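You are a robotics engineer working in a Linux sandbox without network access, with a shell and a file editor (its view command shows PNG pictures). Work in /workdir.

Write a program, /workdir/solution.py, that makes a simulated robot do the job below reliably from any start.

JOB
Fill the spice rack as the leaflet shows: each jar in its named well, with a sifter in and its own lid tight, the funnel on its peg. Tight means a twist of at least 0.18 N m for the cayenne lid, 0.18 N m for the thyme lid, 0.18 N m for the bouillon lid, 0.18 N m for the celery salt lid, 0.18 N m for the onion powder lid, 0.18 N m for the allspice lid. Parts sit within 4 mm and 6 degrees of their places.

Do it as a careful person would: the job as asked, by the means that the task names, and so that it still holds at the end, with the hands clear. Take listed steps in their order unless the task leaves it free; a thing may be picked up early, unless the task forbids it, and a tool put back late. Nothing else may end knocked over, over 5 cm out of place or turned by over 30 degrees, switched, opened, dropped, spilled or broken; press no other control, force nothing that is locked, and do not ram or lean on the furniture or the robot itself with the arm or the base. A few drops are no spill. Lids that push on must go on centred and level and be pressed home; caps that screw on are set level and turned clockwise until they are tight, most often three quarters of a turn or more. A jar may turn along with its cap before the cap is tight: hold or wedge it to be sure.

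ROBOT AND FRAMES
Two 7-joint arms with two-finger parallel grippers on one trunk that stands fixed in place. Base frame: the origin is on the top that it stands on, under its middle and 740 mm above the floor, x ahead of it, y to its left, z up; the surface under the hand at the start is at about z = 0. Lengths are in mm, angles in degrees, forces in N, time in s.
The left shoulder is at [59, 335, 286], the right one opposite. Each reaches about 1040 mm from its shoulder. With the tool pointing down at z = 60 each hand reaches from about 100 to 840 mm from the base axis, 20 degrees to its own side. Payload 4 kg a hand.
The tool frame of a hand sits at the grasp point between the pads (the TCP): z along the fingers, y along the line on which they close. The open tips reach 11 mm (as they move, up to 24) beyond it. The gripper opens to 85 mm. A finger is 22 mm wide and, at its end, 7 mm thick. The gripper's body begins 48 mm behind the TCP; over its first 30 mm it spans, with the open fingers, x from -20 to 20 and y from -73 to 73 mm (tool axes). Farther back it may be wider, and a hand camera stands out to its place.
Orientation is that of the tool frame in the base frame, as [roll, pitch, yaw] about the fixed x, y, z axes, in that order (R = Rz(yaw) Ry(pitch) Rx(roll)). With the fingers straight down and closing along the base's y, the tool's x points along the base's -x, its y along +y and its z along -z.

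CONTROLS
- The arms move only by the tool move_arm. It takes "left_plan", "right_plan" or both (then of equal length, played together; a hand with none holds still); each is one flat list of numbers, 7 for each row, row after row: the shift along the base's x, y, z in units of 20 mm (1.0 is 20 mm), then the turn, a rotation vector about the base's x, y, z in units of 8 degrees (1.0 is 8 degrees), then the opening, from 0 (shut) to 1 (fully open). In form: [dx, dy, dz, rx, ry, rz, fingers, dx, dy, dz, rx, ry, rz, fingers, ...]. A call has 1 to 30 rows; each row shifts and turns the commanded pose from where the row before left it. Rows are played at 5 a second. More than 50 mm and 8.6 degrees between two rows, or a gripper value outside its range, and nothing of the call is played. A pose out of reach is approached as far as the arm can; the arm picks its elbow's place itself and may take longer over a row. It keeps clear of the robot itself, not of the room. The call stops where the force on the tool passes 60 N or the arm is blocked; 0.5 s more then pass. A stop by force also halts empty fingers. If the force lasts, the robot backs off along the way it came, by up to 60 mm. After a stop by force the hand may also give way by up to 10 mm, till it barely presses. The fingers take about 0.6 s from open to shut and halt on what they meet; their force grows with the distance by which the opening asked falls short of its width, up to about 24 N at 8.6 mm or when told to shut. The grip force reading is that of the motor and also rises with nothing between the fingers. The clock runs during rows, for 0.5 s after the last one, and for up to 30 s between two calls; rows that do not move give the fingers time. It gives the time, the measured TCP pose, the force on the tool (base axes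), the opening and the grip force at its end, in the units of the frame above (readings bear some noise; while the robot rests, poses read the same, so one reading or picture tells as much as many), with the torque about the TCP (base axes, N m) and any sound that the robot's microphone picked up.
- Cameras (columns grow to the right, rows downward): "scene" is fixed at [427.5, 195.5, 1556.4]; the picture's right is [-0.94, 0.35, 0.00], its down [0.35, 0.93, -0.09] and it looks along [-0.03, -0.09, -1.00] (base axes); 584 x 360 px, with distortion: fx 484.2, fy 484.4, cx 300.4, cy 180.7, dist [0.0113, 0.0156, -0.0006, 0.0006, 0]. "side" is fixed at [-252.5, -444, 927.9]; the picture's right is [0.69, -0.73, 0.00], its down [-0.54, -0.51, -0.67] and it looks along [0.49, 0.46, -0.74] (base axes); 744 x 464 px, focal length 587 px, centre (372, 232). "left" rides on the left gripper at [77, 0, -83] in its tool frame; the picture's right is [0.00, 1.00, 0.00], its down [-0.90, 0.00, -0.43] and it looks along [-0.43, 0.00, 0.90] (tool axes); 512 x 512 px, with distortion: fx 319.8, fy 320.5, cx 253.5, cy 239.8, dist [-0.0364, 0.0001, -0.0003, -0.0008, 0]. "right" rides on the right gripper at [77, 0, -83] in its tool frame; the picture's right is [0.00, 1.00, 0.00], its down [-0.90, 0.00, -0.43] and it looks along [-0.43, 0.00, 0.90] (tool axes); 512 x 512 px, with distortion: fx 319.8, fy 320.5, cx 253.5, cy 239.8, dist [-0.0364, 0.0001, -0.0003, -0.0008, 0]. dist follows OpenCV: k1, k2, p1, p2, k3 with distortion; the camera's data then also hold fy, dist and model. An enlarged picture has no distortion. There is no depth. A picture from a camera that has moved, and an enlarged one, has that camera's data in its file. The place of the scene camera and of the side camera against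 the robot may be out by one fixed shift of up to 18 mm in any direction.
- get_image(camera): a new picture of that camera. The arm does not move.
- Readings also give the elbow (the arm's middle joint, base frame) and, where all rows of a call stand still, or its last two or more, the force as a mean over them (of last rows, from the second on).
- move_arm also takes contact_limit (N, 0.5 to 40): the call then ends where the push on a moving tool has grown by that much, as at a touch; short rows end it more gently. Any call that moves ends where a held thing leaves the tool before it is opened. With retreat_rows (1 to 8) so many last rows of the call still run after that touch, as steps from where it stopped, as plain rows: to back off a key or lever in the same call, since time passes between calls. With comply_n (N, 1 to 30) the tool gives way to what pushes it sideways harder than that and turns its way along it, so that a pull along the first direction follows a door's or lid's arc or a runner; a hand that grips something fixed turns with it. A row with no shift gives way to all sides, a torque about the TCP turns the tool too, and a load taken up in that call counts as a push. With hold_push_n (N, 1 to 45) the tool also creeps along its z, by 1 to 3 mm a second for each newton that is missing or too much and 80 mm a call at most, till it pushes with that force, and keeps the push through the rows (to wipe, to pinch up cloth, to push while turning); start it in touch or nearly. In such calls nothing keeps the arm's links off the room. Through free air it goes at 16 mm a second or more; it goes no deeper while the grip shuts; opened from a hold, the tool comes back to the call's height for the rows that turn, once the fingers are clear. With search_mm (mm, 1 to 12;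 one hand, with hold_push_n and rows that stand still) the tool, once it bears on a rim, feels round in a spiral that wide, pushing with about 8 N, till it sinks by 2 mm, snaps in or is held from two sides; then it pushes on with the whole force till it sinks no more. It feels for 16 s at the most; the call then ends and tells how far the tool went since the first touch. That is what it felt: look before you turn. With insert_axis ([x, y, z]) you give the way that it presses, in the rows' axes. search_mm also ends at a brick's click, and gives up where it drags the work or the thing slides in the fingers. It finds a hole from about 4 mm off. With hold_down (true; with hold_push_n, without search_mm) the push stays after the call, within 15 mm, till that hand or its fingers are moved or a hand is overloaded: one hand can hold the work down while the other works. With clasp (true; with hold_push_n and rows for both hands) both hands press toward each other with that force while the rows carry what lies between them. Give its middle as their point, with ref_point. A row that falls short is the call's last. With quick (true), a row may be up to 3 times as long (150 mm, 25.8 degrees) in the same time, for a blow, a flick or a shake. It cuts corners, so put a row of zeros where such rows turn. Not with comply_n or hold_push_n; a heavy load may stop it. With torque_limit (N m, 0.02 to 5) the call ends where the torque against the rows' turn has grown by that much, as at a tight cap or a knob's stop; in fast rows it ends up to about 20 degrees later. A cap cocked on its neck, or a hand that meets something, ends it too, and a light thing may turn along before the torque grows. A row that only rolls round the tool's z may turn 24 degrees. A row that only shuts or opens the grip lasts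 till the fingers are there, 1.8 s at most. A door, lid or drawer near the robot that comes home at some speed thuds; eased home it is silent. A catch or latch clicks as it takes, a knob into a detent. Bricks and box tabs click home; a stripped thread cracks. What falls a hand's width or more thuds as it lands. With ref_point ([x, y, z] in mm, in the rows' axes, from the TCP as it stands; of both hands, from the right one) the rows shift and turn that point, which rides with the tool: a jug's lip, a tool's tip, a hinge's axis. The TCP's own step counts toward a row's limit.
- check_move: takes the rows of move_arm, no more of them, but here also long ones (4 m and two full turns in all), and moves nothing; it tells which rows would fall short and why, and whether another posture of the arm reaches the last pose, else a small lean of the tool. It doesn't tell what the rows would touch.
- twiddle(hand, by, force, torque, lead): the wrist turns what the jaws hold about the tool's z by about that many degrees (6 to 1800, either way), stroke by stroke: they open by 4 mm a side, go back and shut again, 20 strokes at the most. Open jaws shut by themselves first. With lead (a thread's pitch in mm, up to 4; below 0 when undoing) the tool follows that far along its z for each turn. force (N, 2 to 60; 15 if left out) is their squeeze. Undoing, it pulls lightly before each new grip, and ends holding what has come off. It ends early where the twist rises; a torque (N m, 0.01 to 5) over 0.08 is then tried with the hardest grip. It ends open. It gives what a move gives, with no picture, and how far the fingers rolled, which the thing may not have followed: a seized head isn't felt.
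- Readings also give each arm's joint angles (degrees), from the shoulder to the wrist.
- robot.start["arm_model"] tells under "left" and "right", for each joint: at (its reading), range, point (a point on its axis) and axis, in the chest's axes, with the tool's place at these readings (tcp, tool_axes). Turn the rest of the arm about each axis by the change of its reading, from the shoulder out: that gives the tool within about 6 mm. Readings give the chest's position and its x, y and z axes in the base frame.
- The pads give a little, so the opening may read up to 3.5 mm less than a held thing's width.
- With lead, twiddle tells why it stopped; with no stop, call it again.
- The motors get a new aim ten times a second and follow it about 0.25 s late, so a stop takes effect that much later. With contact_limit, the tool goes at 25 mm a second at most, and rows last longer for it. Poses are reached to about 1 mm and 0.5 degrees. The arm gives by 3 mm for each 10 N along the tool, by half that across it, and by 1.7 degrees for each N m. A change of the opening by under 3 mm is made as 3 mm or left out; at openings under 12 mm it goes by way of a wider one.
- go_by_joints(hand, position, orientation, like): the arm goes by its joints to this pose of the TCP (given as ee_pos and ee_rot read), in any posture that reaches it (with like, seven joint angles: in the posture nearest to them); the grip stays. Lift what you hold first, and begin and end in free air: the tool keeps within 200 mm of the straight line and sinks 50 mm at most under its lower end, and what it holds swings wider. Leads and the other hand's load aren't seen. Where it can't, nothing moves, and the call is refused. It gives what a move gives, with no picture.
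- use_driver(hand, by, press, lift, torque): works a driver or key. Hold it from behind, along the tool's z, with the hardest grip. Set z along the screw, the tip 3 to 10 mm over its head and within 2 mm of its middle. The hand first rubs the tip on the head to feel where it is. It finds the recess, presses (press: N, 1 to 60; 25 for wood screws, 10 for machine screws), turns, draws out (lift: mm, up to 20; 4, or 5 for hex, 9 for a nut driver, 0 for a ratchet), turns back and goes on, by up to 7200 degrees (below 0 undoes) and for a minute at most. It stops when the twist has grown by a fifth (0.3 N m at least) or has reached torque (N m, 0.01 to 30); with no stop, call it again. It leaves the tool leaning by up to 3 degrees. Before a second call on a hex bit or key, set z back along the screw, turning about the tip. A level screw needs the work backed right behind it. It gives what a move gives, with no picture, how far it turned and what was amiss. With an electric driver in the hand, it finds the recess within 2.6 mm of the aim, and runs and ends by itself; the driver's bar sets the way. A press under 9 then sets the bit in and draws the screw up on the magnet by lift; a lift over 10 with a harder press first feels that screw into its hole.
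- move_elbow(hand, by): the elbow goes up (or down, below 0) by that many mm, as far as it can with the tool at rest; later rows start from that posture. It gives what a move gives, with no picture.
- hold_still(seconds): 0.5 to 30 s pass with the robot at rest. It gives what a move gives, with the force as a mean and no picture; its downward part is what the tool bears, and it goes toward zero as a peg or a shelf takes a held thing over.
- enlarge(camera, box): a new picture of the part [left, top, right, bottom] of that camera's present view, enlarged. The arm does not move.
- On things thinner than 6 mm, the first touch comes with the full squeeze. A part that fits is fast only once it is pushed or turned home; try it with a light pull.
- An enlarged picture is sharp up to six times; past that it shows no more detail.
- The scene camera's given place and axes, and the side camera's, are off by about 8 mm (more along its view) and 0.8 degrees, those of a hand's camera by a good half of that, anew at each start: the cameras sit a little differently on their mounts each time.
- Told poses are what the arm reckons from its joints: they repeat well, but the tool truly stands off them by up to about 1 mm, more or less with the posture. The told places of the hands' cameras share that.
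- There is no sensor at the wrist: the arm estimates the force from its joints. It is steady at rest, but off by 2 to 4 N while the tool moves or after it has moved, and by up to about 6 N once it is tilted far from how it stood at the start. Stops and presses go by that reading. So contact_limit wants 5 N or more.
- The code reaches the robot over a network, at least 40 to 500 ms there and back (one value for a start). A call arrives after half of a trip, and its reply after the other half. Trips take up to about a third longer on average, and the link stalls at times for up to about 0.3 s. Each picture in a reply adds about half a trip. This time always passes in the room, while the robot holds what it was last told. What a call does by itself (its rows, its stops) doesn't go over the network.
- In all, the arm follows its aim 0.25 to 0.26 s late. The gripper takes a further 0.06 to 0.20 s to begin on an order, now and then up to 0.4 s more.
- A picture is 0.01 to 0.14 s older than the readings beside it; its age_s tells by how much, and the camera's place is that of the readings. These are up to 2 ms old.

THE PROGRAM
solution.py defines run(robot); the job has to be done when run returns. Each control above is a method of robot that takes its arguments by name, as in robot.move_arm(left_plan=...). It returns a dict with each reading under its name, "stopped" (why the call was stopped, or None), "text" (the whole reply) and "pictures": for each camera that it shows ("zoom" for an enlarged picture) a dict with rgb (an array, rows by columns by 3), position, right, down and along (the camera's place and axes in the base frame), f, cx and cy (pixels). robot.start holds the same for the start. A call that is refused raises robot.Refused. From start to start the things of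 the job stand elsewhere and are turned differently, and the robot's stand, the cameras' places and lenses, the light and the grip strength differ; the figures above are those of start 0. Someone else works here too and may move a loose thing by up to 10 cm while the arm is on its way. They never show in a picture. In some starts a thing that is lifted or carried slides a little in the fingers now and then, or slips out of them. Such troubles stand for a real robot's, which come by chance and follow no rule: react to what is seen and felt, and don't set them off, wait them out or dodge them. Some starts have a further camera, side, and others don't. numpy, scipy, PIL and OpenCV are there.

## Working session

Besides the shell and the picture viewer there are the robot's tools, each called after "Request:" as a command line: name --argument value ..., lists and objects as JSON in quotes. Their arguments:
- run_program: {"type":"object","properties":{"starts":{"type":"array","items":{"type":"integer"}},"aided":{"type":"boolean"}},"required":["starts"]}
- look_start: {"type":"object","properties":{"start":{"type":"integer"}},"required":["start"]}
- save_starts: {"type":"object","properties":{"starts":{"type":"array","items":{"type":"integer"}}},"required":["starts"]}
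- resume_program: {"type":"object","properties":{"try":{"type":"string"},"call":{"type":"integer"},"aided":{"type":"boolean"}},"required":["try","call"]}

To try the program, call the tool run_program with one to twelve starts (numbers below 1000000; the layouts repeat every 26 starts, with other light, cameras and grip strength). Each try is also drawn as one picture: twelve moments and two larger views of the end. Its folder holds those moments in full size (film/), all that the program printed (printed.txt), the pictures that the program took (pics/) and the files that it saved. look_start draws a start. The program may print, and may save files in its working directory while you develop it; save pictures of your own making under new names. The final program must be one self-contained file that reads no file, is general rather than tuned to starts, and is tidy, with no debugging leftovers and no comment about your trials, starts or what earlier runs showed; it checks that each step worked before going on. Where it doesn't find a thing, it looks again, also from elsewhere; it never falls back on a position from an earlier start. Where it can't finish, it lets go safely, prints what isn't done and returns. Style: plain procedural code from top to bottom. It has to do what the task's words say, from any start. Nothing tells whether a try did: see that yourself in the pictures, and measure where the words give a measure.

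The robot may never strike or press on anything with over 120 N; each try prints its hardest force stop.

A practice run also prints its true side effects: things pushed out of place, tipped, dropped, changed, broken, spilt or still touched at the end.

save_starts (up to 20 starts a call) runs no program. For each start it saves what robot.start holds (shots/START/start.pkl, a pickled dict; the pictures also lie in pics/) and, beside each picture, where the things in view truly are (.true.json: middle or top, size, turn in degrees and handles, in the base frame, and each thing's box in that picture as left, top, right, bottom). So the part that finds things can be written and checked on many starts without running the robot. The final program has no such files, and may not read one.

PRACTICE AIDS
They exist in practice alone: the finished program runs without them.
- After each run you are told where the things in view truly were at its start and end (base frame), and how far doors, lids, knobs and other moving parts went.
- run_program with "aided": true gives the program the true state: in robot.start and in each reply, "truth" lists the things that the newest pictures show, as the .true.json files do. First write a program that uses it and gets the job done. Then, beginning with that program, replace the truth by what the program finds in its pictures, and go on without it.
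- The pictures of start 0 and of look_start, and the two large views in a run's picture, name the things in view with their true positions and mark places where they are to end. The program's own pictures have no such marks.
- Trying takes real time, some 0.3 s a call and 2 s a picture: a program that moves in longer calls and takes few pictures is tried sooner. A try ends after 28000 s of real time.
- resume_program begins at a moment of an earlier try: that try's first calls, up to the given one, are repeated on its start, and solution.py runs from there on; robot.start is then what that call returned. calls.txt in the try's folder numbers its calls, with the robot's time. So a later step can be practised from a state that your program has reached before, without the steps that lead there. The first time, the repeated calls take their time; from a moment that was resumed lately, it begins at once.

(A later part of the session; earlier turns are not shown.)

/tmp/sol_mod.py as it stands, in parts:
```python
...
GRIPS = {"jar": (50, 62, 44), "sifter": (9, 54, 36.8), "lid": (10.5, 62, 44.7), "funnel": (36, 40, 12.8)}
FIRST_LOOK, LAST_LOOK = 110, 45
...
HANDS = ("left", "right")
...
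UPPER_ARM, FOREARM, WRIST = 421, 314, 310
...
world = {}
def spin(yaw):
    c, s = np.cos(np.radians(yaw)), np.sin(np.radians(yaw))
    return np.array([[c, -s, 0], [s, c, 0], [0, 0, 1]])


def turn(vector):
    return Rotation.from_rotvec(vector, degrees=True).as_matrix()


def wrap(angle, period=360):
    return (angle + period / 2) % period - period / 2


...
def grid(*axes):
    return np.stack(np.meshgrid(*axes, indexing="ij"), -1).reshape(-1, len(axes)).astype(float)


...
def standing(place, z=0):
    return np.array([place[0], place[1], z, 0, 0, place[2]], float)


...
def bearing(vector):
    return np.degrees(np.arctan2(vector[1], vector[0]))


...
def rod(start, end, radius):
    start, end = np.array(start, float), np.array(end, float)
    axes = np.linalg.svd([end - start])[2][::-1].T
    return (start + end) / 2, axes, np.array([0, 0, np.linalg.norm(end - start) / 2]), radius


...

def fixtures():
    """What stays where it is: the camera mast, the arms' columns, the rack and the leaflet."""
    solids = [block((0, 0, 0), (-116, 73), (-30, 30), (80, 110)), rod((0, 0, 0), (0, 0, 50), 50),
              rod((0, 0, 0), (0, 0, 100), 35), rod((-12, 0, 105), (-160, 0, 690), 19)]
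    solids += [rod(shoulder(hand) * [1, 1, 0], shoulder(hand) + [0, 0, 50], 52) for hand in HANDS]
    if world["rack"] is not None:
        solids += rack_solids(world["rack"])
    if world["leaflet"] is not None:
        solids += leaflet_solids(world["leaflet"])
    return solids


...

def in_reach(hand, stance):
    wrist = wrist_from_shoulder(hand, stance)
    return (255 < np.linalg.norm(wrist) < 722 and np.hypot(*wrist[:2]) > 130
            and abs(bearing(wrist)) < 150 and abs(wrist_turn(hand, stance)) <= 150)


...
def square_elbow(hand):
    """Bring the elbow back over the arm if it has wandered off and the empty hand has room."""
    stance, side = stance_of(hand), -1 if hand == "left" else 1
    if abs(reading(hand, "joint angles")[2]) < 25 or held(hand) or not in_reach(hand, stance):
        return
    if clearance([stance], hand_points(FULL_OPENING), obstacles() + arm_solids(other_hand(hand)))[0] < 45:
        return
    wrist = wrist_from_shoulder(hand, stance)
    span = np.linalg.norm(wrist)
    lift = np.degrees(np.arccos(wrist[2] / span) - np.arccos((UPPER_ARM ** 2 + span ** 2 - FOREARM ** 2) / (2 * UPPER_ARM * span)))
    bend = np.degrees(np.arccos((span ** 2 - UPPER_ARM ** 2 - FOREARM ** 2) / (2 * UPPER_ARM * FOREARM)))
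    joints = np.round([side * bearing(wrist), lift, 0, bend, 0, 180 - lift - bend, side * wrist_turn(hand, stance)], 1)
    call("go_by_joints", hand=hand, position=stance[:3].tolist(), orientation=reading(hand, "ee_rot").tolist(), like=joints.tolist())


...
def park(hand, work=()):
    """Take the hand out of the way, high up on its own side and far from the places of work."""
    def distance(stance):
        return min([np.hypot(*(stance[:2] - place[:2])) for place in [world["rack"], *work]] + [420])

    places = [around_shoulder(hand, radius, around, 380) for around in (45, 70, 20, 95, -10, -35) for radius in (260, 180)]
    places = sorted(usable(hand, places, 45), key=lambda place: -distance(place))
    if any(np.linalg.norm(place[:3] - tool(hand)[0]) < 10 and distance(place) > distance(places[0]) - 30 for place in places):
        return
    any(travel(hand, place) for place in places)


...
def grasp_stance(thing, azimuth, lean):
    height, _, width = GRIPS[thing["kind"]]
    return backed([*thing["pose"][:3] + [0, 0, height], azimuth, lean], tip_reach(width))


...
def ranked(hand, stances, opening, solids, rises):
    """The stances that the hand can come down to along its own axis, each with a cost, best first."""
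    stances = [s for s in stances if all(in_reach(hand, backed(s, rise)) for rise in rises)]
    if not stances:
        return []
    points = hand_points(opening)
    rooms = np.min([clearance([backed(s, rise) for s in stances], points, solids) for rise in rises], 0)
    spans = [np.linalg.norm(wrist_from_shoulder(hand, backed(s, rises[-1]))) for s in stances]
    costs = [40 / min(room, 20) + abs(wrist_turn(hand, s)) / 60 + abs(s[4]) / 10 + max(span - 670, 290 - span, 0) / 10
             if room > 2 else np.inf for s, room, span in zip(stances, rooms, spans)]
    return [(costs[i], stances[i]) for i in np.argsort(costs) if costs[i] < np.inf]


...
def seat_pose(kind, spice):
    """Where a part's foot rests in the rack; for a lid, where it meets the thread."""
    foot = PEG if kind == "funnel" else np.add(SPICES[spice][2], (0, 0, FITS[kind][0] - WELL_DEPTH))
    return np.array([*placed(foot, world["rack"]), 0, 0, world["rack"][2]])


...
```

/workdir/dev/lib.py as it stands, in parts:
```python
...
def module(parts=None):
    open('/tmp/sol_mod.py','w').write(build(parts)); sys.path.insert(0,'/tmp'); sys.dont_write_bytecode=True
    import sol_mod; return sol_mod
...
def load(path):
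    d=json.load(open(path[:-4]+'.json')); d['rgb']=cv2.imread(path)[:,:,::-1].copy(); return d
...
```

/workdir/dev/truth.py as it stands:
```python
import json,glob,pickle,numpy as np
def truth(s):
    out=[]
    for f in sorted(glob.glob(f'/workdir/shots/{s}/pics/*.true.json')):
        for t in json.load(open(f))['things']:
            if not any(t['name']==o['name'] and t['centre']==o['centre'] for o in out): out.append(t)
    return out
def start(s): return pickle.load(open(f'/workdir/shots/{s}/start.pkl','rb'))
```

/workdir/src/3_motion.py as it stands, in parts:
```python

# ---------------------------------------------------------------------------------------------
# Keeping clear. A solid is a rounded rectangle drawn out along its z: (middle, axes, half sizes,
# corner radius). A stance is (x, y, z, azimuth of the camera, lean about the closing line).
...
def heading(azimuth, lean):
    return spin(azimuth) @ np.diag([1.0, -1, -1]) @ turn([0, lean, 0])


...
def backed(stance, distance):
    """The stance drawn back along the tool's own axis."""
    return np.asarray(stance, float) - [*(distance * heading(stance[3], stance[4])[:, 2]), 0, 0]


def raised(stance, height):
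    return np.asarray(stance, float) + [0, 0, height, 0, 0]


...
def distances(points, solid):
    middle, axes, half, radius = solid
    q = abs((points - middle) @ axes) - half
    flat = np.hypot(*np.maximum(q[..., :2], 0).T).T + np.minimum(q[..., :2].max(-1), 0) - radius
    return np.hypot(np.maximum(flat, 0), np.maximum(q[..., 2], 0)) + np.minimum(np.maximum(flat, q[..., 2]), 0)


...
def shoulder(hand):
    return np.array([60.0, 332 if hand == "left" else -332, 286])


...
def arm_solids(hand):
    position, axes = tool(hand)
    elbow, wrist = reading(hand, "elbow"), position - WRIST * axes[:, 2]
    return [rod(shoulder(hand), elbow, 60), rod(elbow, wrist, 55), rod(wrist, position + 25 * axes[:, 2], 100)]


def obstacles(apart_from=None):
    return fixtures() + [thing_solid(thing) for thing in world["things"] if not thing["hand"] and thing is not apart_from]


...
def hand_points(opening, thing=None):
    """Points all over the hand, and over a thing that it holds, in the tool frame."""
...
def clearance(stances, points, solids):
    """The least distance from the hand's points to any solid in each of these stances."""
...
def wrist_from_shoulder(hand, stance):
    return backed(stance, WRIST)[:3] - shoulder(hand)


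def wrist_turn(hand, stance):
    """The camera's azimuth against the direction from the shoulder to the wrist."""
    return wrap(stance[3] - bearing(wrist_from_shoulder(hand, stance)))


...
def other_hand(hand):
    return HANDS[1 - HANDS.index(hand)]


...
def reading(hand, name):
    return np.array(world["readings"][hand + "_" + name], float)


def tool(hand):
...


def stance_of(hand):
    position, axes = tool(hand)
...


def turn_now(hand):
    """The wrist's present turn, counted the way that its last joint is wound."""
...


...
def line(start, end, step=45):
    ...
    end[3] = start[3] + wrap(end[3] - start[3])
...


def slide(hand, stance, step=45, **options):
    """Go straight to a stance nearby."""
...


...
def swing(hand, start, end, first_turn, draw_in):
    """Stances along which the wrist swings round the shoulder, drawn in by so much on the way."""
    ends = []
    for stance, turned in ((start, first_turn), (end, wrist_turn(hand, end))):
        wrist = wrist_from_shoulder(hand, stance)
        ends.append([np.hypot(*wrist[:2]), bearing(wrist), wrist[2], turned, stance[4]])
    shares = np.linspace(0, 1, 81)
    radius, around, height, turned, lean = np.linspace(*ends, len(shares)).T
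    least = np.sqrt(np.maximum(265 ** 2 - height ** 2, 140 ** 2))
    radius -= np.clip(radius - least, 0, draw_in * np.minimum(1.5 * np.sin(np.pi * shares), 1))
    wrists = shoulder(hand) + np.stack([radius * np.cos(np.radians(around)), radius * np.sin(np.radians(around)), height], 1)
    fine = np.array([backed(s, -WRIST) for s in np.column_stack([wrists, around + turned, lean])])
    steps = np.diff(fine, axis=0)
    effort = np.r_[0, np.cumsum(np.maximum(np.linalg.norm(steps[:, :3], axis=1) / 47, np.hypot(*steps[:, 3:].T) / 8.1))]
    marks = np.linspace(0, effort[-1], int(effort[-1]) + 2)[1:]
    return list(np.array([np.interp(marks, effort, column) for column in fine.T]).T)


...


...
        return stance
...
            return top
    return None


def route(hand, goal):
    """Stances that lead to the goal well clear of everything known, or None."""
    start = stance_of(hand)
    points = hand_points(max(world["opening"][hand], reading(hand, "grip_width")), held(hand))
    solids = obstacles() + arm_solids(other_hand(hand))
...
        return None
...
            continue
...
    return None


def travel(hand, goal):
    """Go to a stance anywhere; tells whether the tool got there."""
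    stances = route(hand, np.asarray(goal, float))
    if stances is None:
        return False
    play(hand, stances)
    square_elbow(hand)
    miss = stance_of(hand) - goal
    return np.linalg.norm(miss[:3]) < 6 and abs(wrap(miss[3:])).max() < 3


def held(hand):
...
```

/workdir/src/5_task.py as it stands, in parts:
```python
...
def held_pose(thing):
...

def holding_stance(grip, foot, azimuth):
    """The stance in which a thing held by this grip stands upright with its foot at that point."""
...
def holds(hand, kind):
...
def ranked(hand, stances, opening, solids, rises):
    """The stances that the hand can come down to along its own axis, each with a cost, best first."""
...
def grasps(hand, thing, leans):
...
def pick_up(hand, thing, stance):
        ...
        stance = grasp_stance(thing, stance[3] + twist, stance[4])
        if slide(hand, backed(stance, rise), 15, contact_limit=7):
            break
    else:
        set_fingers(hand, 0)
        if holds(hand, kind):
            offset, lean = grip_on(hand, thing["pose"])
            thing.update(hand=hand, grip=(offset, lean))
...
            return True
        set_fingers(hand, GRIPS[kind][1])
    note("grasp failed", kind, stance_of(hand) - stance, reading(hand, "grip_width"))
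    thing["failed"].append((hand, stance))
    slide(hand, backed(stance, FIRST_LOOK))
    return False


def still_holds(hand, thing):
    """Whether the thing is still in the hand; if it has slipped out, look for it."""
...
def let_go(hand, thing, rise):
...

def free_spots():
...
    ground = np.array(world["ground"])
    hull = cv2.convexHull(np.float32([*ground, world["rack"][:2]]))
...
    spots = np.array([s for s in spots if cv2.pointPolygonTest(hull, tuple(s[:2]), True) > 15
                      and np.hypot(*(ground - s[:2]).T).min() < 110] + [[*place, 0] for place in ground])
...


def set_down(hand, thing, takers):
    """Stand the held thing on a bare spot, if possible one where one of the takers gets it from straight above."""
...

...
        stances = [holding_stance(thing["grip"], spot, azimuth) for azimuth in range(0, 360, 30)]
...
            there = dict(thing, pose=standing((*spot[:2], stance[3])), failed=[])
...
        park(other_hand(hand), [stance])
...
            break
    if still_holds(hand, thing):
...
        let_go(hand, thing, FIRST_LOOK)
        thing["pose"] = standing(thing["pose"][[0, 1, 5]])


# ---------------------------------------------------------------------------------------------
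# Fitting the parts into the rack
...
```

```bash
cd /workdir; python3 - <<'E'
p='src/3_motion.py'; s=open(p).read()
a=s.index('def route('); b=s.index('def travel(')
s=s[:a]+'''def passable(hand, stances, points, solids, room):
    spans = np.array([np.linalg.norm(wrist_from_shoulder(hand, s)) for s in stances])
    return spans.min() > 244 and spans.max() < 728 and clearance(stances, points, solids).min() >= room


def way_up(hand, stance, level, points, solids):
    """Where the hand gets clear to from a stance on rising to a level: along its axis, straight up or aslant."""
    if stance[2] >= level:
        return stance
    room = min(clearance([stance], points, solids)[0] - 2, 8)
    axis = heading(*stance[3:])[:, 2]
    inward = bearing(-wrist_from_shoulder(hand, stance))
    slants = [spin(inward + turned) @ [0.6, 0, 1] for turned in (0, 45, -45, 90, -90, 135, -135, 180)]
    for direction in [axis / axis[2], np.array([0, 0, 1])] + slants:
        top = stance + [*direction * (level - stance[2]), 0, 0]
        if passable(hand, line(stance, top, 12), points, solids, room) and clearance([top], points, solids)[0] > 25:
            return top
    return None


def route(hand, goal):
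    """Stances that lead to the goal well clear of everything known, or None."""
    start = stance_of(hand)
    points = hand_points(max(world["opening"][hand], reading(hand, "grip_width")), held(hand))
    solids = obstacles() + arm_solids(other_hand(hand))
    if clearance([goal], points, solids)[0] < 0:
        return None
    for level in (0, 170, 240, 320, 420):
        up, down = (way_up(hand, stance, level, points, solids) for stance in (start, goal))
        if up is None or down is None:
            continue
        room = np.clip(clearance([up, down], points, solids).min() - 2, 15, 30)
        for draw_in in (0, 120, 300):
            across = swing(hand, up, down, turn_now(hand) + wrap(wrist_turn(hand, up) - turn_now(hand)), draw_in)
            if passable(hand, across, points, solids, room):
                return line(start, up) * (up is not start) + across + line(down, goal) * (down is not goal)
    return None


'''+s[b:]
s=s.replace('''    least = np.sqrt(np.maximum(265 ** 2 - height ** 2, 140 ** 2))
''','''    least = np.sqrt(np.maximum(265 ** 2 - height ** 2, 140 ** 2))
''')
open(p,'w').write(s)
p='src/5_task.py'; s=open(p).read()
s=s.replace('''            slide(hand, backed(raised(stance, 10), LAST_LOOK), 20)
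''','''            slide(hand, raised(stance, 20), 10)
''')
a=s.index('def free_spots('); b=s.index('# ---------------------------------------------------------------------------------------------\n# Fitting')
s=s[:a]+'''def free_spots():
    """Bare places on the table among the things that stood there, each with the room round it."""
    ground = np.array(world["ground"])
    hull = cv2.convexHull(np.float32([*ground, world["rack"][:2]]))
    spots = grid(*(np.arange(low, high, 30) for low, high in zip(ground.min(0), ground.max(0))), [0])
    spots = np.array([s for s in spots if cv2.pointPolygonTest(hull, tuple(s[:2]), True) > 15
                      and np.hypot(*(ground - s[:2]).T).min() < 110] + [[*place, 0] for place in ground])
    rooms = np.min([distances(spots + [0, 0, z], solid) for solid in obstacles() for z in (10, 90)], 0)
    return [(spot, room) for spot, room in zip(spots, rooms) if room > 35]


def set_down(hand, thing, takers):
    """Stand the held thing on a bare spot, if possible one where one of the takers gets it from straight above."""
    def rough_cost(spot, room):
        reaches = {h: np.hypot(*(spot - shoulder(h))[:2]) for h in HANDS}
        return (np.linalg.norm(spot - tool(hand)[0]) / 60 - min(room, 90) / 5 + max(reaches[hand] - 620, 0) / 5
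                + 50 * (not any(280 < reaches[taker] < 650 for taker in takers)))

    solids, options = obstacles(), []
    for spot, room in sorted(free_spots(), key=lambda free: rough_cost(*free))[:24]:
        stances = [holding_stance(thing["grip"], spot, azimuth) for azimuth in range(0, 360, 30)]
        for cost, stance in ranked(hand, stances, GRIPS[thing["kind"]][1], solids, (0, 25, 60, FIRST_LOOK))[:2]:
            there = dict(thing, pose=standing((*spot[:2], stance[3])), failed=[])
            next_cost = min([c for taker in takers for c, _ in grasps(taker, there, [0])[:1]] + [50])
            options.append((rough_cost(spot, room) + cost + next_cost, stance))
    for _, stance in sorted(options, key=lambda option: option[0]):
        park(other_hand(hand), [stance])
        if travel(hand, raised(stance, 20)) or not holds(hand, thing["kind"]):
            break
    if still_holds(hand, thing):
        slide(hand, raised(stance_of(hand), -held_pose(thing)[2] - 10), 3, contact_limit=6)
        let_go(hand, thing, FIRST_LOOK)
        thing["pose"] = standing(thing["pose"][[0, 1, 5]])


'''+s[b:]
open(p,'w').write(s)
E
cd dev; (timeout 560 python3 mocktask.py 25 0 1 4 6 20 2 3 5 7 8 9 10 > /tmp/m1.txt 2>&1 &  timeout 560 python3 mocktask.py 11 12 13 14 15 16 17 18 19 21 22 23 24 > /tmp/m2.txt 2>&1; wait); cat /tmp/m1.txt /tmp/m2.txt | sed 's/bouillon lid, //;s/allspice lid, onion powder lid, celery salt lid, bouillon lid//' | cut -c1-130 | grep -v leaned | head -130
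```

```text
== layout 25
   relay left jar bouillon [154. 361.] -> [261. 204.] None
   relay right lid onion powder [ 278. -394.] -> [ 351. -396.] None
   relay right lid celery salt [ 152. -312.] -> [ 351. -336.] None
The rack is filled.
   t 384.2 calls 214 cpu 12
== layout 0
   relay left jar celery salt [284. 346.] -> [345. 387.] None
   relay right sifter None [164. 407.] -> [195. 267.] None
The rack is filled.
   t 361.2 calls 204 cpu 9
== layout 1
   relay left jar celery salt [214. 404.] -> [315. 454.] None
   relay left sifter None [105. 458.] -> [315. 484.] None
Not done: celery salt sifter, celery salt lid
   t 336.3 calls 187 cpu 8
== layout 4
   relay left jar bouillon [162. 429.] -> [426. 368.] None
   NO TRAVEL left [  29. -207.  142.  150.    0.] from [243. -23. 179.   0.  -0.] None
   NO TRAVEL left [  29. -207.  142.  225.    0.] from [243. -23. 179.   0.  -0.] None
   NO TRAVEL left [  29. -207.  142.  135.    0.] from [243. -23. 179.   0.  -0.] None
   NO TRAVEL left [  29. -207.  142.  345.    0.] from [243. -23. 179.   0.  -0.] None
   NO TRAVEL left [  29. -207.  142.  120.    0.] from [243. -23. 179.   0.  -0.] None
   NO TRAVEL left [  29. -207.  142.  165.    0.] from [243. -23. 179.   0.  -0.] None
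   NO TRAVEL left [  29. -207.  142.   45.    0.] from [243. -23. 179.   0.  -0.] None
   NO TRAVEL left [  29. -207.  142.  195.    0.] from [243. -23. 179.   0.  -0.] None
   NO TRAVEL left [  29. -207.  142.  210.    0.] from [243. -23. 179.   0.  -0.] None
   NO TRAVEL left [  29. -207.  142.   15.    0.] from [243. -23. 179.   0.  -0.] None
   NO TRAVEL left [  29. -207.  142.  180.    0.] from [243. -23. 179.   0.  -0.] None
   NO TRAVEL left [  29. -207.  142.    0.    0.] from [243. -23. 179.   0.  -0.] None
   NO TRAVEL left [  29. -207.  142.   30.    0.] from [243. -23. 179.   0.  -0.] None
   relay left lid allspice [ 207. -418.] -> [ 216. -262.] None
Not done: onion powder sifter, onion powder lid
   t 351.0 calls 190 cpu 9
== layout 6
   relay left jar cayenne [ 209. -329.] -> [315.  -0.] None
   relay right lid allspice [ 113. -526.] -> [ 165. -630.] None
   NO TRAVEL left [ 213. -431.  152.  270.   30.] from [244. 516. 380.  45.   0.] None
   NO TRAVEL left [ 230. -433.  152.  255.   30.] from [244. 516. 380.  45.   0.] None
   NO TRAVEL left [ 233. -424.  146.   75.  -35.] from [244. 516. 380.  45.   0.] None
   NO TRAVEL left [ 251. -432.  146.   60.  -35.] from [244. 516. 380.  45.   0.] None
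   NO TRAVEL left [ 237. -407.  131.   75.  -45.] from [244. 516. 380.  45.   0.] None
   NO TRAVEL left [ 227. -444.  158.   75.  -25.] from [244. 516. 380.  45.   0.] None
   relay right funnel None [ 213. -498.] -> [ 225. -570.] None
The rack is filled.
   t 380.4 calls 214 cpu 10
== layout 20
   NO TRAVEL left [ 149. -270.  142.    0.    0.] from [331.  81. 179. -40.  -0.] None
   NO TRAVEL left [ 149. -270.  142.  345.    0.] from [331.  81. 179. -40.  -0.] None
   NO TRAVEL left [ 149. -270.  142.   30.    0.] from [331.  81. 179. -40.  -0.] None
   relay left sifter None [ 149. -270.] -> [ 130. -210.] None
   NO TRAVEL left [ 130. -210.  142.  300.    0.] from [ 160. -227.  128.  -30.  -15.] None
   NO TRAVEL left [ 130. -210.  142.  315.    0.] from [ 160. -227.  128.  -30.  -15.] None
   NO TRAVEL left [ 130. -210.  142.  -30.    0.] from [ 160. -227.  128.  -30.  -15.] None
   NO TRAVEL left [ 130. -210.  142.  -15.    0.] from [ 160. -227.  128.  -30.  -15.] None
   NO TRAVEL left [ 130. -210.  142.   -0.    0.] from [ 160. -227.  128.  -30.  -15.] None
   NO TRAVEL left [ 130. -210.  142.  180.    0.] from [ 160. -227.  128.  -30.  -15.] None
   NO TRAVEL left [ 130. -210.  142.   15.    0.] from [ 160. -227.  128.  -30.  -15.] None
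   NO TRAVEL left [ 130. -210.  142.   30.    0.] from [ 160. -227.  128.  -30.  -15.] None
   NO TRAVEL left [-170. -101.  143.  240.    0.] from [ 160. -227.  128.  -30.  -15.] None
   NO TRAVEL left [-170. -101.  143.  255.    0.] from [ 160. -227.  128.  -30.  -15.] None
   NO TRAVEL left [-170. -101.  143.  225.    0.] from [ 160. -227.  128.  -30.  -15.] None
   NO TRAVEL left [-170. -101.  143.  270.    0.] from [ 160. -227.  128.  -30.  -15.] None
   NO TRAVEL left [-170. -101.  143.  210.    0.] from [ 160. -227.  128.  -30.  -15.] None
   NO TRAVEL left [-170. -101.  143.  195.    0.] from [ 160. -227.  128.  -30.  -15.] None
   NO TRAVEL left [-170. -101.  143.  285.    0.] from [ 160. -227.  128.  -30.  -15.] None
   NO TRAVEL left [-170. -101.  143.   15.    0.] from [ 160. -227.  128.  -30.  -15.] None
   NO TRAVEL left [-172.  -56.  158.  210.  -25.] from [435.  84. 208. -50.  -0.] None
   NO TRAVEL left [-163.  -68.  158.  225.  -25.] from [435.  84. 208. -50.  -0.] None
   NO TRAVEL left [-178.  -42.  158.  195.  -25.] from [435.  84. 208. -50.  -0.] None
   NO TRAVEL left [-162.  -94.  146.  240.  -35.] from [435.  84. 208. -50.  -0.] None
   NO TRAVEL left [-178.  -82.  146.  225.  -35.] from [435.  84. 208. -50.  -0.] None
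   NO TRAVEL left [-190.  -66.  146.  210.  -35.] from [435.  84. 208. -50.  -0.] None
   NO TRAVEL left [-151.  -77.  158.  240.  -25.] from [435.  84. 208. -50.  -0.] None
   NO TRAVEL left [-198.  -47.  146.  195.  -35.] from [435.  84. 208. -50.  -0.] None
   NO TRAVEL left [-200.  -27.  146.  180.  -35.] from [435.  84. 208. -50.  -0.] None
   NO TRAVEL left [-143. -102.  146.  255.  -35.] from [435.  84. 208. -50.  -0.] None
   NO TRAVEL left [-180.  -27.  158.  180.  -25.] from [435.  84. 208. -50.  -0.] None
   NO TRAVEL left [-215.  -52.  131.  195.  -45.] from [435.  84. 208. -50.  -0.] None
Not done: celery salt sifter, celery salt lid, funnel
   t 332.3 calls 171 cpu 16
== layout 2
   relay left jar allspice [246. 466.] -> [386. 454.] None
   relay left jar celery salt [176. 359.] -> [383. 367.] None
   relay right sifter None [271. 403.] -> [173. 247.] None
Not done: 
   t 295.0 calls 170 cpu 9
== layout 3
   relay right lid thyme [ 256. -421.] -> [ 349. -434.] None
Not done: 
   t 272.8 calls 156 cpu 7
== layout 5
   relay left sifter None [292. 372.] -> [361. 336.] None
Not done: 
   t 271.7 calls 155 cpu 7
== layout 7
   relay right sifter None [232. 352.] -> [195. 276.] None
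   relay left sifter None [105. 446.] -> [225. 576.] None
Not done: 
   t 292.6 calls 164 cpu 10
== layout 8
MOCK limit right 179 521 [ 434. -328.  340.]
   relay left jar bouillon [228. 370.] -> [190.  46.] None
   NO TRAVEL right [124. 229. 182. -32.   0.] from [380.  93. 144.   6.   0.] None
   NO TRAVEL right [124. 229. 182.  58.   0.] from [380.  93. 144.   6.   0.] None
   relay right jar celery salt [124. 229.] -> [160. 196.] None
   NO TRAVEL left [  70. -217.  142.  397.    0.] from [380.  93. 179.   6.  -0.] None
   NO TRAVEL left [  70. -217.  142.  487.    0.] from [380.  93. 179.   6.  -0.] None
   NO TRAVEL left [  70. -217.  142.  412.    0.] from [380.  93. 179.   6.  -0.] None
   NO TRAVEL left [  70. -217.  142.  142.    0.] from [380.  93. 179.   6.  -0.] None
   relay left sifter None [  70. -217.] -> [ 100. -194.] None
Not done: 
   t 303.8 calls 172 cpu 8
== layout 9
MOCK limit left 182 511 [418. 347. 340.]
   relay left jar allspice [260. 437.] -> [401. 494.] None
   relay left jar onion powder [140. 409.] -> [401. 494.] None
Not done: 
   t 289.0 calls 162 cpu 5
== layout 10
   relay right sifter None [175. 378.] -> [189. 268.] None
   relay right lid thyme [ 281. -392.] -> [ 369. -332.] None
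Not done: 
   t 286.2 calls 164 cpu 8
== layout 11
   relay right sifter None [  83. -455.] -> [ 225. -583.] None
   relay right lid cayenne [ 259. -412.] -> [ 323. -457.] None
Not done: 
   t 277.3 calls 163 cpu 7
== layout 12
```

```bash
cd /workdir; python3 - <<'E'
p='src/3_motion.py'; s=open(p).read()
s=s.replace('''              rod((0, 0, 0), (0, 0, 100), 35), rod((-12, 0, 105), (-160, 0, 690), 19)]
''','''              rod((0, 0, 0), (0, 0, 100), 35), MAST]
''')
s=s.replace('''def fixtures():''','''MAST = rod((-12, 0, 105), (-200, 0, 850), 19)


def fixtures():''')
a=s.index('def in_reach('); b=s.index('# ---------------------------------------------------------------------------------------------\n# Moving')
s=s[:a]+'''def arm_angles(wrist):
    """The upper arm's tilt from upright and the elbow's bend, with the elbow straight over the arm."""
    span = np.linalg.norm(wrist)
    at_shoulder = np.arccos((UPPER_ARM ** 2 + span ** 2 - FOREARM ** 2) / (2 * UPPER_ARM * span))
    bend = np.arccos((span ** 2 - UPPER_ARM ** 2 - FOREARM ** 2) / (2 * UPPER_ARM * FOREARM))
    return np.degrees([np.arccos(wrist[2] / span) - at_shoulder, bend])


def arm_allows(hand, stance, margin=0):
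    """Whether the wrist is neither too near the shoulder nor too far, with the arm clear of the mast."""
    wrist = wrist_from_shoulder(hand, stance)
    if not 244 + 2 * margin < np.linalg.norm(wrist) < 728 - margin:
        return False
    elbow = spin(bearing(wrist)) @ turn([0, arm_angles(wrist)[0], 0]) @ [0, 0, UPPER_ARM]
    return distances(shoulder(hand) + np.linspace([elbow / 2, elbow], [elbow, wrist], 8), MAST).min() > 55 + margin


def in_reach(hand, stance):
    wrist = wrist_from_shoulder(hand, stance)
    return (np.hypot(*wrist[:2]) > 130 and abs(bearing(wrist)) < 155 and abs(wrist_turn(hand, stance)) <= 150
            and arm_allows(hand, stance, 6))


'''+s[b:]
s=s.replace('''    span = np.linalg.norm(wrist)
    lift = np.degrees(np.arccos(wrist[2] / span) - np.arccos((UPPER_ARM ** 2 + span ** 2 - FOREARM ** 2) / (2 * UPPER_ARM * span)))
    bend = np.degrees(np.arccos((span ** 2 - UPPER_ARM ** 2 - FOREARM ** 2) / (2 * UPPER_ARM * FOREARM)))
''','''    lift, bend = arm_angles(wrist)
''')
s=s.replace('''    spans = np.array([np.linalg.norm(wrist_from_shoulder(hand, s)) for s in stances])
    return spans.min() > 244 and spans.max() < 728 and clearance(stances, points, solids).min() >= room
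''','''    return all(arm_allows(hand, s) for s in stances) and clearance(stances, points, solids).min() >= room
''')
open(p,'w').write(s)
p='src/4_look.py'; s=open(p).read()
s=s.replace('for radius in (260, 180)]','for radius in (320, 240, 170)]')
open(p,'w').write(s)
p='src/5_task.py'; s=open(p).read()
s=s.replace('''    points = hand_points(opening)
    rooms''','''    points, parked = hand_points(opening), shoulder(other_hand(hand))
    solids = solids + [rod(parked, parked + [0, 0, 480], 90)]
    rooms''')
open(p,'w').write(s)
E
cat > dev/t5.py <<'E'
from lib import *
S=module();np.set_printoptions(precision=1,suppress=True,linewidth=200)
from sol_mod import *
world.update(pickle.load(open('/tmp/w1.pkl','rb')))
t=[t for t in world['things'] if t['kind']=='sifter' and abs(t['pose'][0]-498)<5][0]
print(world['rack'],world['leaflet'],t['pose'],(t['pose'][:3]-[*world['rack'][:2],0])@spin(world['rack'][2]),(t['pose'][:3]-[*world['leaflet'][:2],0])@spin(world['leaflet'][2]))
for filled in (0,1):
    if filled:
        for th in world['things']:
            if th['kind']=='jar': th['pose']=seat_pose('jar',th['spice'])
    so=obstacles(t)
    for lean in (0,-8,8,-15,15,25,-25):
        st=[grasp_stance(t,a,lean) for a in np.arange(0,360,5)]
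        r=np.min([clearance([backed(s,k) for s in st],hand_points(54),so) for k in (0,25,60,110)],0)
        i=r.argmax();print(filled,lean,st[i],r[i].round(1),[in_reach(h,st[i]) for h in HANDS])
E
cd dev; python3 t5.py; (timeout 560 python3 mocktask.py 4 6 20 8 12 13 14 15 > /tmp/m1.txt 2>&1 &  timeout 560 python3 mocktask.py 16 17 18 19 21 22 23 24 > /tmp/m2.txt 2>&1; wait); cat /tmp/m1.txt /tmp/m2.txt | sed 's/allspice lid, onion powder lid, celery salt lid, bouillon lid//' | cut -c1-130 | grep -v '^Not done: $\|   t \|filled' | head -90
```

```text
[380.   98.2 271.2] [520.3  93.8 270. ] [498.1 198.5   0.    0.    0.    0. ] [-97.7 120.2   0. ] [-104.7  -22.2    0. ]
0 0 [498.1 198.5  32.1 180.    0. ] 10.4 [np.False_, np.True_]
0 -8 [494.8 198.5  31.9 180.   -8. ] 11.5 [np.False_, np.True_]
0 8 [501.3 198.5  31.9 180.    8. ] 3.1 [np.False_, np.True_]
0 -15 [492.1 198.5  31.3 180.  -15. ] 9.0 [np.False_, np.True_]
0 15 [492.1 198.5  31.3   0.   15. ] 9.0 [np.True_, np.True_]
0 25 [488.3 198.5  29.9   0.   25. ] 0.1 [np.True_, np.True_]
0 -25 [488.3 198.5  29.9 180.  -25. ] 0.1 [np.False_, np.True_]
1 0 [498.1 198.5  32.1 145.    0. ] -6.2 [np.False_, np.True_]
1 -8 [495.1 199.8  31.9 155.   -8. ] -6.1 [np.False_, np.True_]
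1 8 [501.1 197.4  31.9 160.    8. ] -0.7 [np.False_, np.True_]
1 -15 [492.4 196.4  31.3 200.  -15. ] -5.4 [np.True_, np.True_]
1 15 [492.6 196.   31.3  25.   15. ] -9.3 [np.True_, np.True_]
1 25 [488.3 197.6  29.9   5.   25. ] -13.3 [np.True_, np.True_]
1 -25 [488.4 200.2  29.9 170.  -25. ] -13.4 [np.False_, np.True_]
== layout 4
   leaned jar bouillon left [164. 439.  70.  81. -25.]
   relay left jar bouillon [162. 429.] -> [426. 368.] None
   leaned jar allspice left [202. 314.  70. 324. -25.]
   relay left jar allspice [194. 320.] -> [426. 368.] None
   leaned sifter celery salt left [  23. -205.   31.  165.  -15.]
   relay left sifter None [  29. -207.] -> [ 216. -262.] None
   leaned lid allspice right [ 212. -421.   32.  330.  -15.]
   relay right lid allspice [ 207. -418.] -> [ 216. -262.] None
   leaned lid cayenne left [ 125. -214.   32.  345.  -15.]
   relay left lid cayenne [ 120. -212.] -> [  96. -142.] None
== layout 6
   relay left jar cayenne [ 209. -329.] -> [315.  -0.] None
   leaned lid allspice right [ 113. -532.   32.  270.  -15.]
   relay right lid allspice [ 113. -526.] -> [ 165. -630.] None
   leaned funnel None left [ 216. -487.   57.  255.   30.]
   relay left funnel None [ 213. -498.] -> [ 285. -120.] None
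== layout 20
   leaned sifter celery salt left [ 155. -270.   31.    0.  -15.]
   relay left sifter None [ 149. -270.] -> [ 130. -180.] None
   leaned lid celery salt right [ -40. -237.   30.  135.  -25.]
   relay right lid celery salt [ -33. -244.] -> [ 100. -180.] None
   leaned funnel None left [-137.  -31.   56.  195.  -35.]
   NO TRAVEL left [-198.  -47.  146.  195.  -35.] from [435.  84. 208. -50.  -0.] None
   leaned funnel None left [-137.  -27.   56.  180.  -35.]
   NO TRAVEL left [-200.  -27.  146.  180.  -35.] from [435.  84. 208. -50.  -0.] None
   leaned funnel None left [-133.  -27.   58.  180.  -25.]
   NO TRAVEL left [-180.  -27.  158.  180.  -25.] from [435.  84. 208. -50.  -0.] None
   leaned funnel None left [-140.  -32.   53.  195.  -45.]
   NO TRAVEL left [-215.  -52.  131.  195.  -45.] from [435.  84. 208. -50.  -0.] None
   leaned funnel None left [-140.  -27.   53.  180.  -45.]
   NO TRAVEL left [-218.  -27.  131.  180.  -45.] from [435.  84. 208. -50.  -0.] None
   leaned funnel None left [-135.  -31.   57.   15.   30.]
   NO TRAVEL left [-188.  -45.  152.   15.   30.] from [435.  84. 208. -50.  -0.] None
   leaned funnel None right [-132.  -33.   58.  210.  -25.]
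   NO TRAVEL right [-172.  -56.  158.  210.  -25.] from [  39. -571.  380.  265.   -0.] None
   leaned funnel None right [-133.  -30.   58.  195.  -25.]
   NO TRAVEL right [-178.  -42.  158.  195.  -25.] from [  39. -571.  380.  265.   -0.] None
   leaned funnel None right [-137.  -27.   56.  180.  -35.]
   NO TRAVEL right [-200.  -27.  146.  180.  -35.] from [  39. -571.  380.  265.   -0.] None
   leaned funnel None right [-137.  -31.   56.  195.  -35.]
   NO TRAVEL right [-198.  -47.  146.  195.  -35.] from [  39. -571.  380.  265.   -0.] None
   leaned funnel None right [-130.  -35.   58.  225.  -25.]
   NO TRAVEL right [-179.  -96.   78.  150.  -25.] from [-130.  -35.   78.  225.  -25.] funnel
   NO TRAVEL right [-180. -101.   78.  180.  -25.] from [-130.  -35.   78.  225.  -25.] funnel
   NO TRAVEL right [-120. -120.   78.  180.  -25.] from [-130.  -35.   78.  225.  -25.] funnel
   NO TRAVEL right [ -90. -120.   78.  180.  -25.] from [-130.  -35.   78.  225.  -25.] funnel
   NO TRAVEL right [ -59. -145.   78.  150.  -25.] from [-130.  -35.   78.  225.  -25.] funnel
   NO TRAVEL right [ -60. -150.   78.  180.  -25.] from [-130.  -35.   78.  225.  -25.] funnel
   NO TRAVEL right [ -59. -175.   78.  150.  -25.] from [-130.  -35.   78.  225.  -25.] funnel
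   NO TRAVEL right [ -29. -145.   78.  150.  -25.] from [-130.  -35.   78.  225.  -25.] funnel
   NO TRAVEL right [ -60. -180.   78.  180.  -25.] from [-130.  -35.   78.  225.  -25.] funnel
   NO TRAVEL right [ -30. -150.   78.  180.  -25.] from [-130.  -35.   78.  225.  -25.] funnel
   NO TRAVEL right [ -29. -175.   78.  150.  -25.] from [-130.  -35.   78.  225.  -25.] funnel
   NO TRAVEL right [ -30. -180.   78.  180.  -25.] from [-130.  -35.   78.  225.  -25.] funnel
   NO TRAVEL right [  -0. -150.   78.  180.  -25.] from [-130.  -35.   78.  225.  -25.] funnel
   NO TRAVEL right [  19. -145.   78.   30.  -25.] from [-130.  -35.   78.  225.  -25.] funnel
   NO TRAVEL right [ -23. -134.   78.  180.  -25.] from [-130.  -35.   78.  225.  -25.] funnel
   NO TRAVEL right [ 109. -115.   78.   30.  -25.] from [-130.  -35.   78.  225.  -25.] funnel
   NO TRAVEL right [ 135. -111.   78.   60.  -25.] from [-130.  -35.   78.  225.  -25.] funnel
   NO TRAVEL right [  80. -120.   78.    0.  -25.] from [-130.  -35.   78.  225.  -25.] funnel
   NO TRAVEL right [ 130. -109.   78.   90.  -25.] from [-130.  -35.   78.  225.  -25.] funnel
   NO TRAVEL right [ -60. -120.   78.  180.  -25.] from [-130.  -35.   78.  225.  -25.] funnel
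   NO TRAVEL right [ 110. -120.   78.    0.  -25.] from [-130.  -35.   78.  225.  -25.] funnel
   NO TRAVEL right [  49. -145.   78.   30.  -25.] from [-130.  -35.   78.  225.  -25.] funnel
   NO TRAVEL right [  -4. -129.   78.   30.  -25.] from [-130.  -35.   78.  225.  -25.] funnel
   NO TRAVEL right [  75. -141.   78.   60.  -25.] from [-130.  -35.   78.  225.  -25.] funnel
   NO TRAVEL right [ 105. -141.   78.   60.  -25.] from [-130.  -35.   78.  225.  -25.] funnel
   NO TRAVEL right [ 79. 125.  78.  30. -25.] from [-130.  -35.   78.  225.  -25.] funnel
   NO TRAVEL right [  45. -141.   78.   60.  -25.] from [-130.  -35.   78.  225.  -25.] funnel
   NO TRAVEL right [ 61. 125.  78. 150. -25.] from [-130.  -35.   78.  225.  -25.] funnel
   NO TRAVEL right [   1. -175.   78.  150.  -25.] from [-130.  -35.   78.  225.  -25.] funnel
   NO TRAVEL right [  79. -145.   78.   30.  -25.] from [-130.  -35.   78.  225.  -25.] funnel
   NO TRAVEL right [109. 125.  78.  30. -25.] from [-130.  -35.   78.  225.  -25.] funnel
   NO TRAVEL right [ 109. -145.   78.   30.  -25.] from [-130.  -35.   78.  225.  -25.] funnel
   NO TRAVEL right [ 91. 125.  78. 150. -25.] from [-130.  -35.   78.  225.  -25.] funnel
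   NO TRAVEL right [  75. -111.   78.   60.  -25.] from [-130.  -35.   78.  225.  -25.] funnel
   NO TRAVEL right [-119. -115.   78.  150.  -25.] from [-130.  -35.   78.  225.  -25.] funnel
   NO TRAVEL right [  15. -171.   78.   60.  -25.] from [-130.  -35.   78.  225.  -25.] funnel
   NO TRAVEL right [ 105. -171.   78.   60.  -25.] from [-130.  -35.   78.  225.  -25.] funnel
   NO TRAVEL right [ 109. -175.   78.   30.  -25.] from [-130.  -35.   78.  225.  -25.] funnel
   NO TRAVEL right [  45. -171.   78.   60.  -25.] from [-130.  -35.   78.  225.  -25.] funnel
   NO TRAVEL right [ -89. -115.   78.  150.  -25.] from [-130.  -35.   78.  225.  -25.] funnel
   NO TRAVEL right [  75. -171.   78.   60.  -25.] from [-130.  -35.   78.  225.  -25.] funnel
   NO TRAVEL right [  79. -175.   78.   30.  -25.] from [-130.  -35.   78.  225.  -25.] funnel
   NO TRAVEL right [  31. -175.   78.  150.  -25.] from [-130.  -35.   78.  225.  -25.] funnel
   NO TRAVEL right [ -59. -115.   78.  150.  -25.] from [-130.  -35.   78.  225.  -25.] funnel
   NO TRAVEL right [ -29. -205.   78.  150.  -25.] from [-130.  -35.   78.  225.  -25.] funnel
   NO TRAVEL right [ -89. -145.   78.  150.  -25.] from [-130.  -35.   78.  225.  -25.] funnel
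   NO TRAVEL right [ -90. -150.   78.  180.  -25.] from [-130.  -35.   78.  225.  -25.] funnel
```

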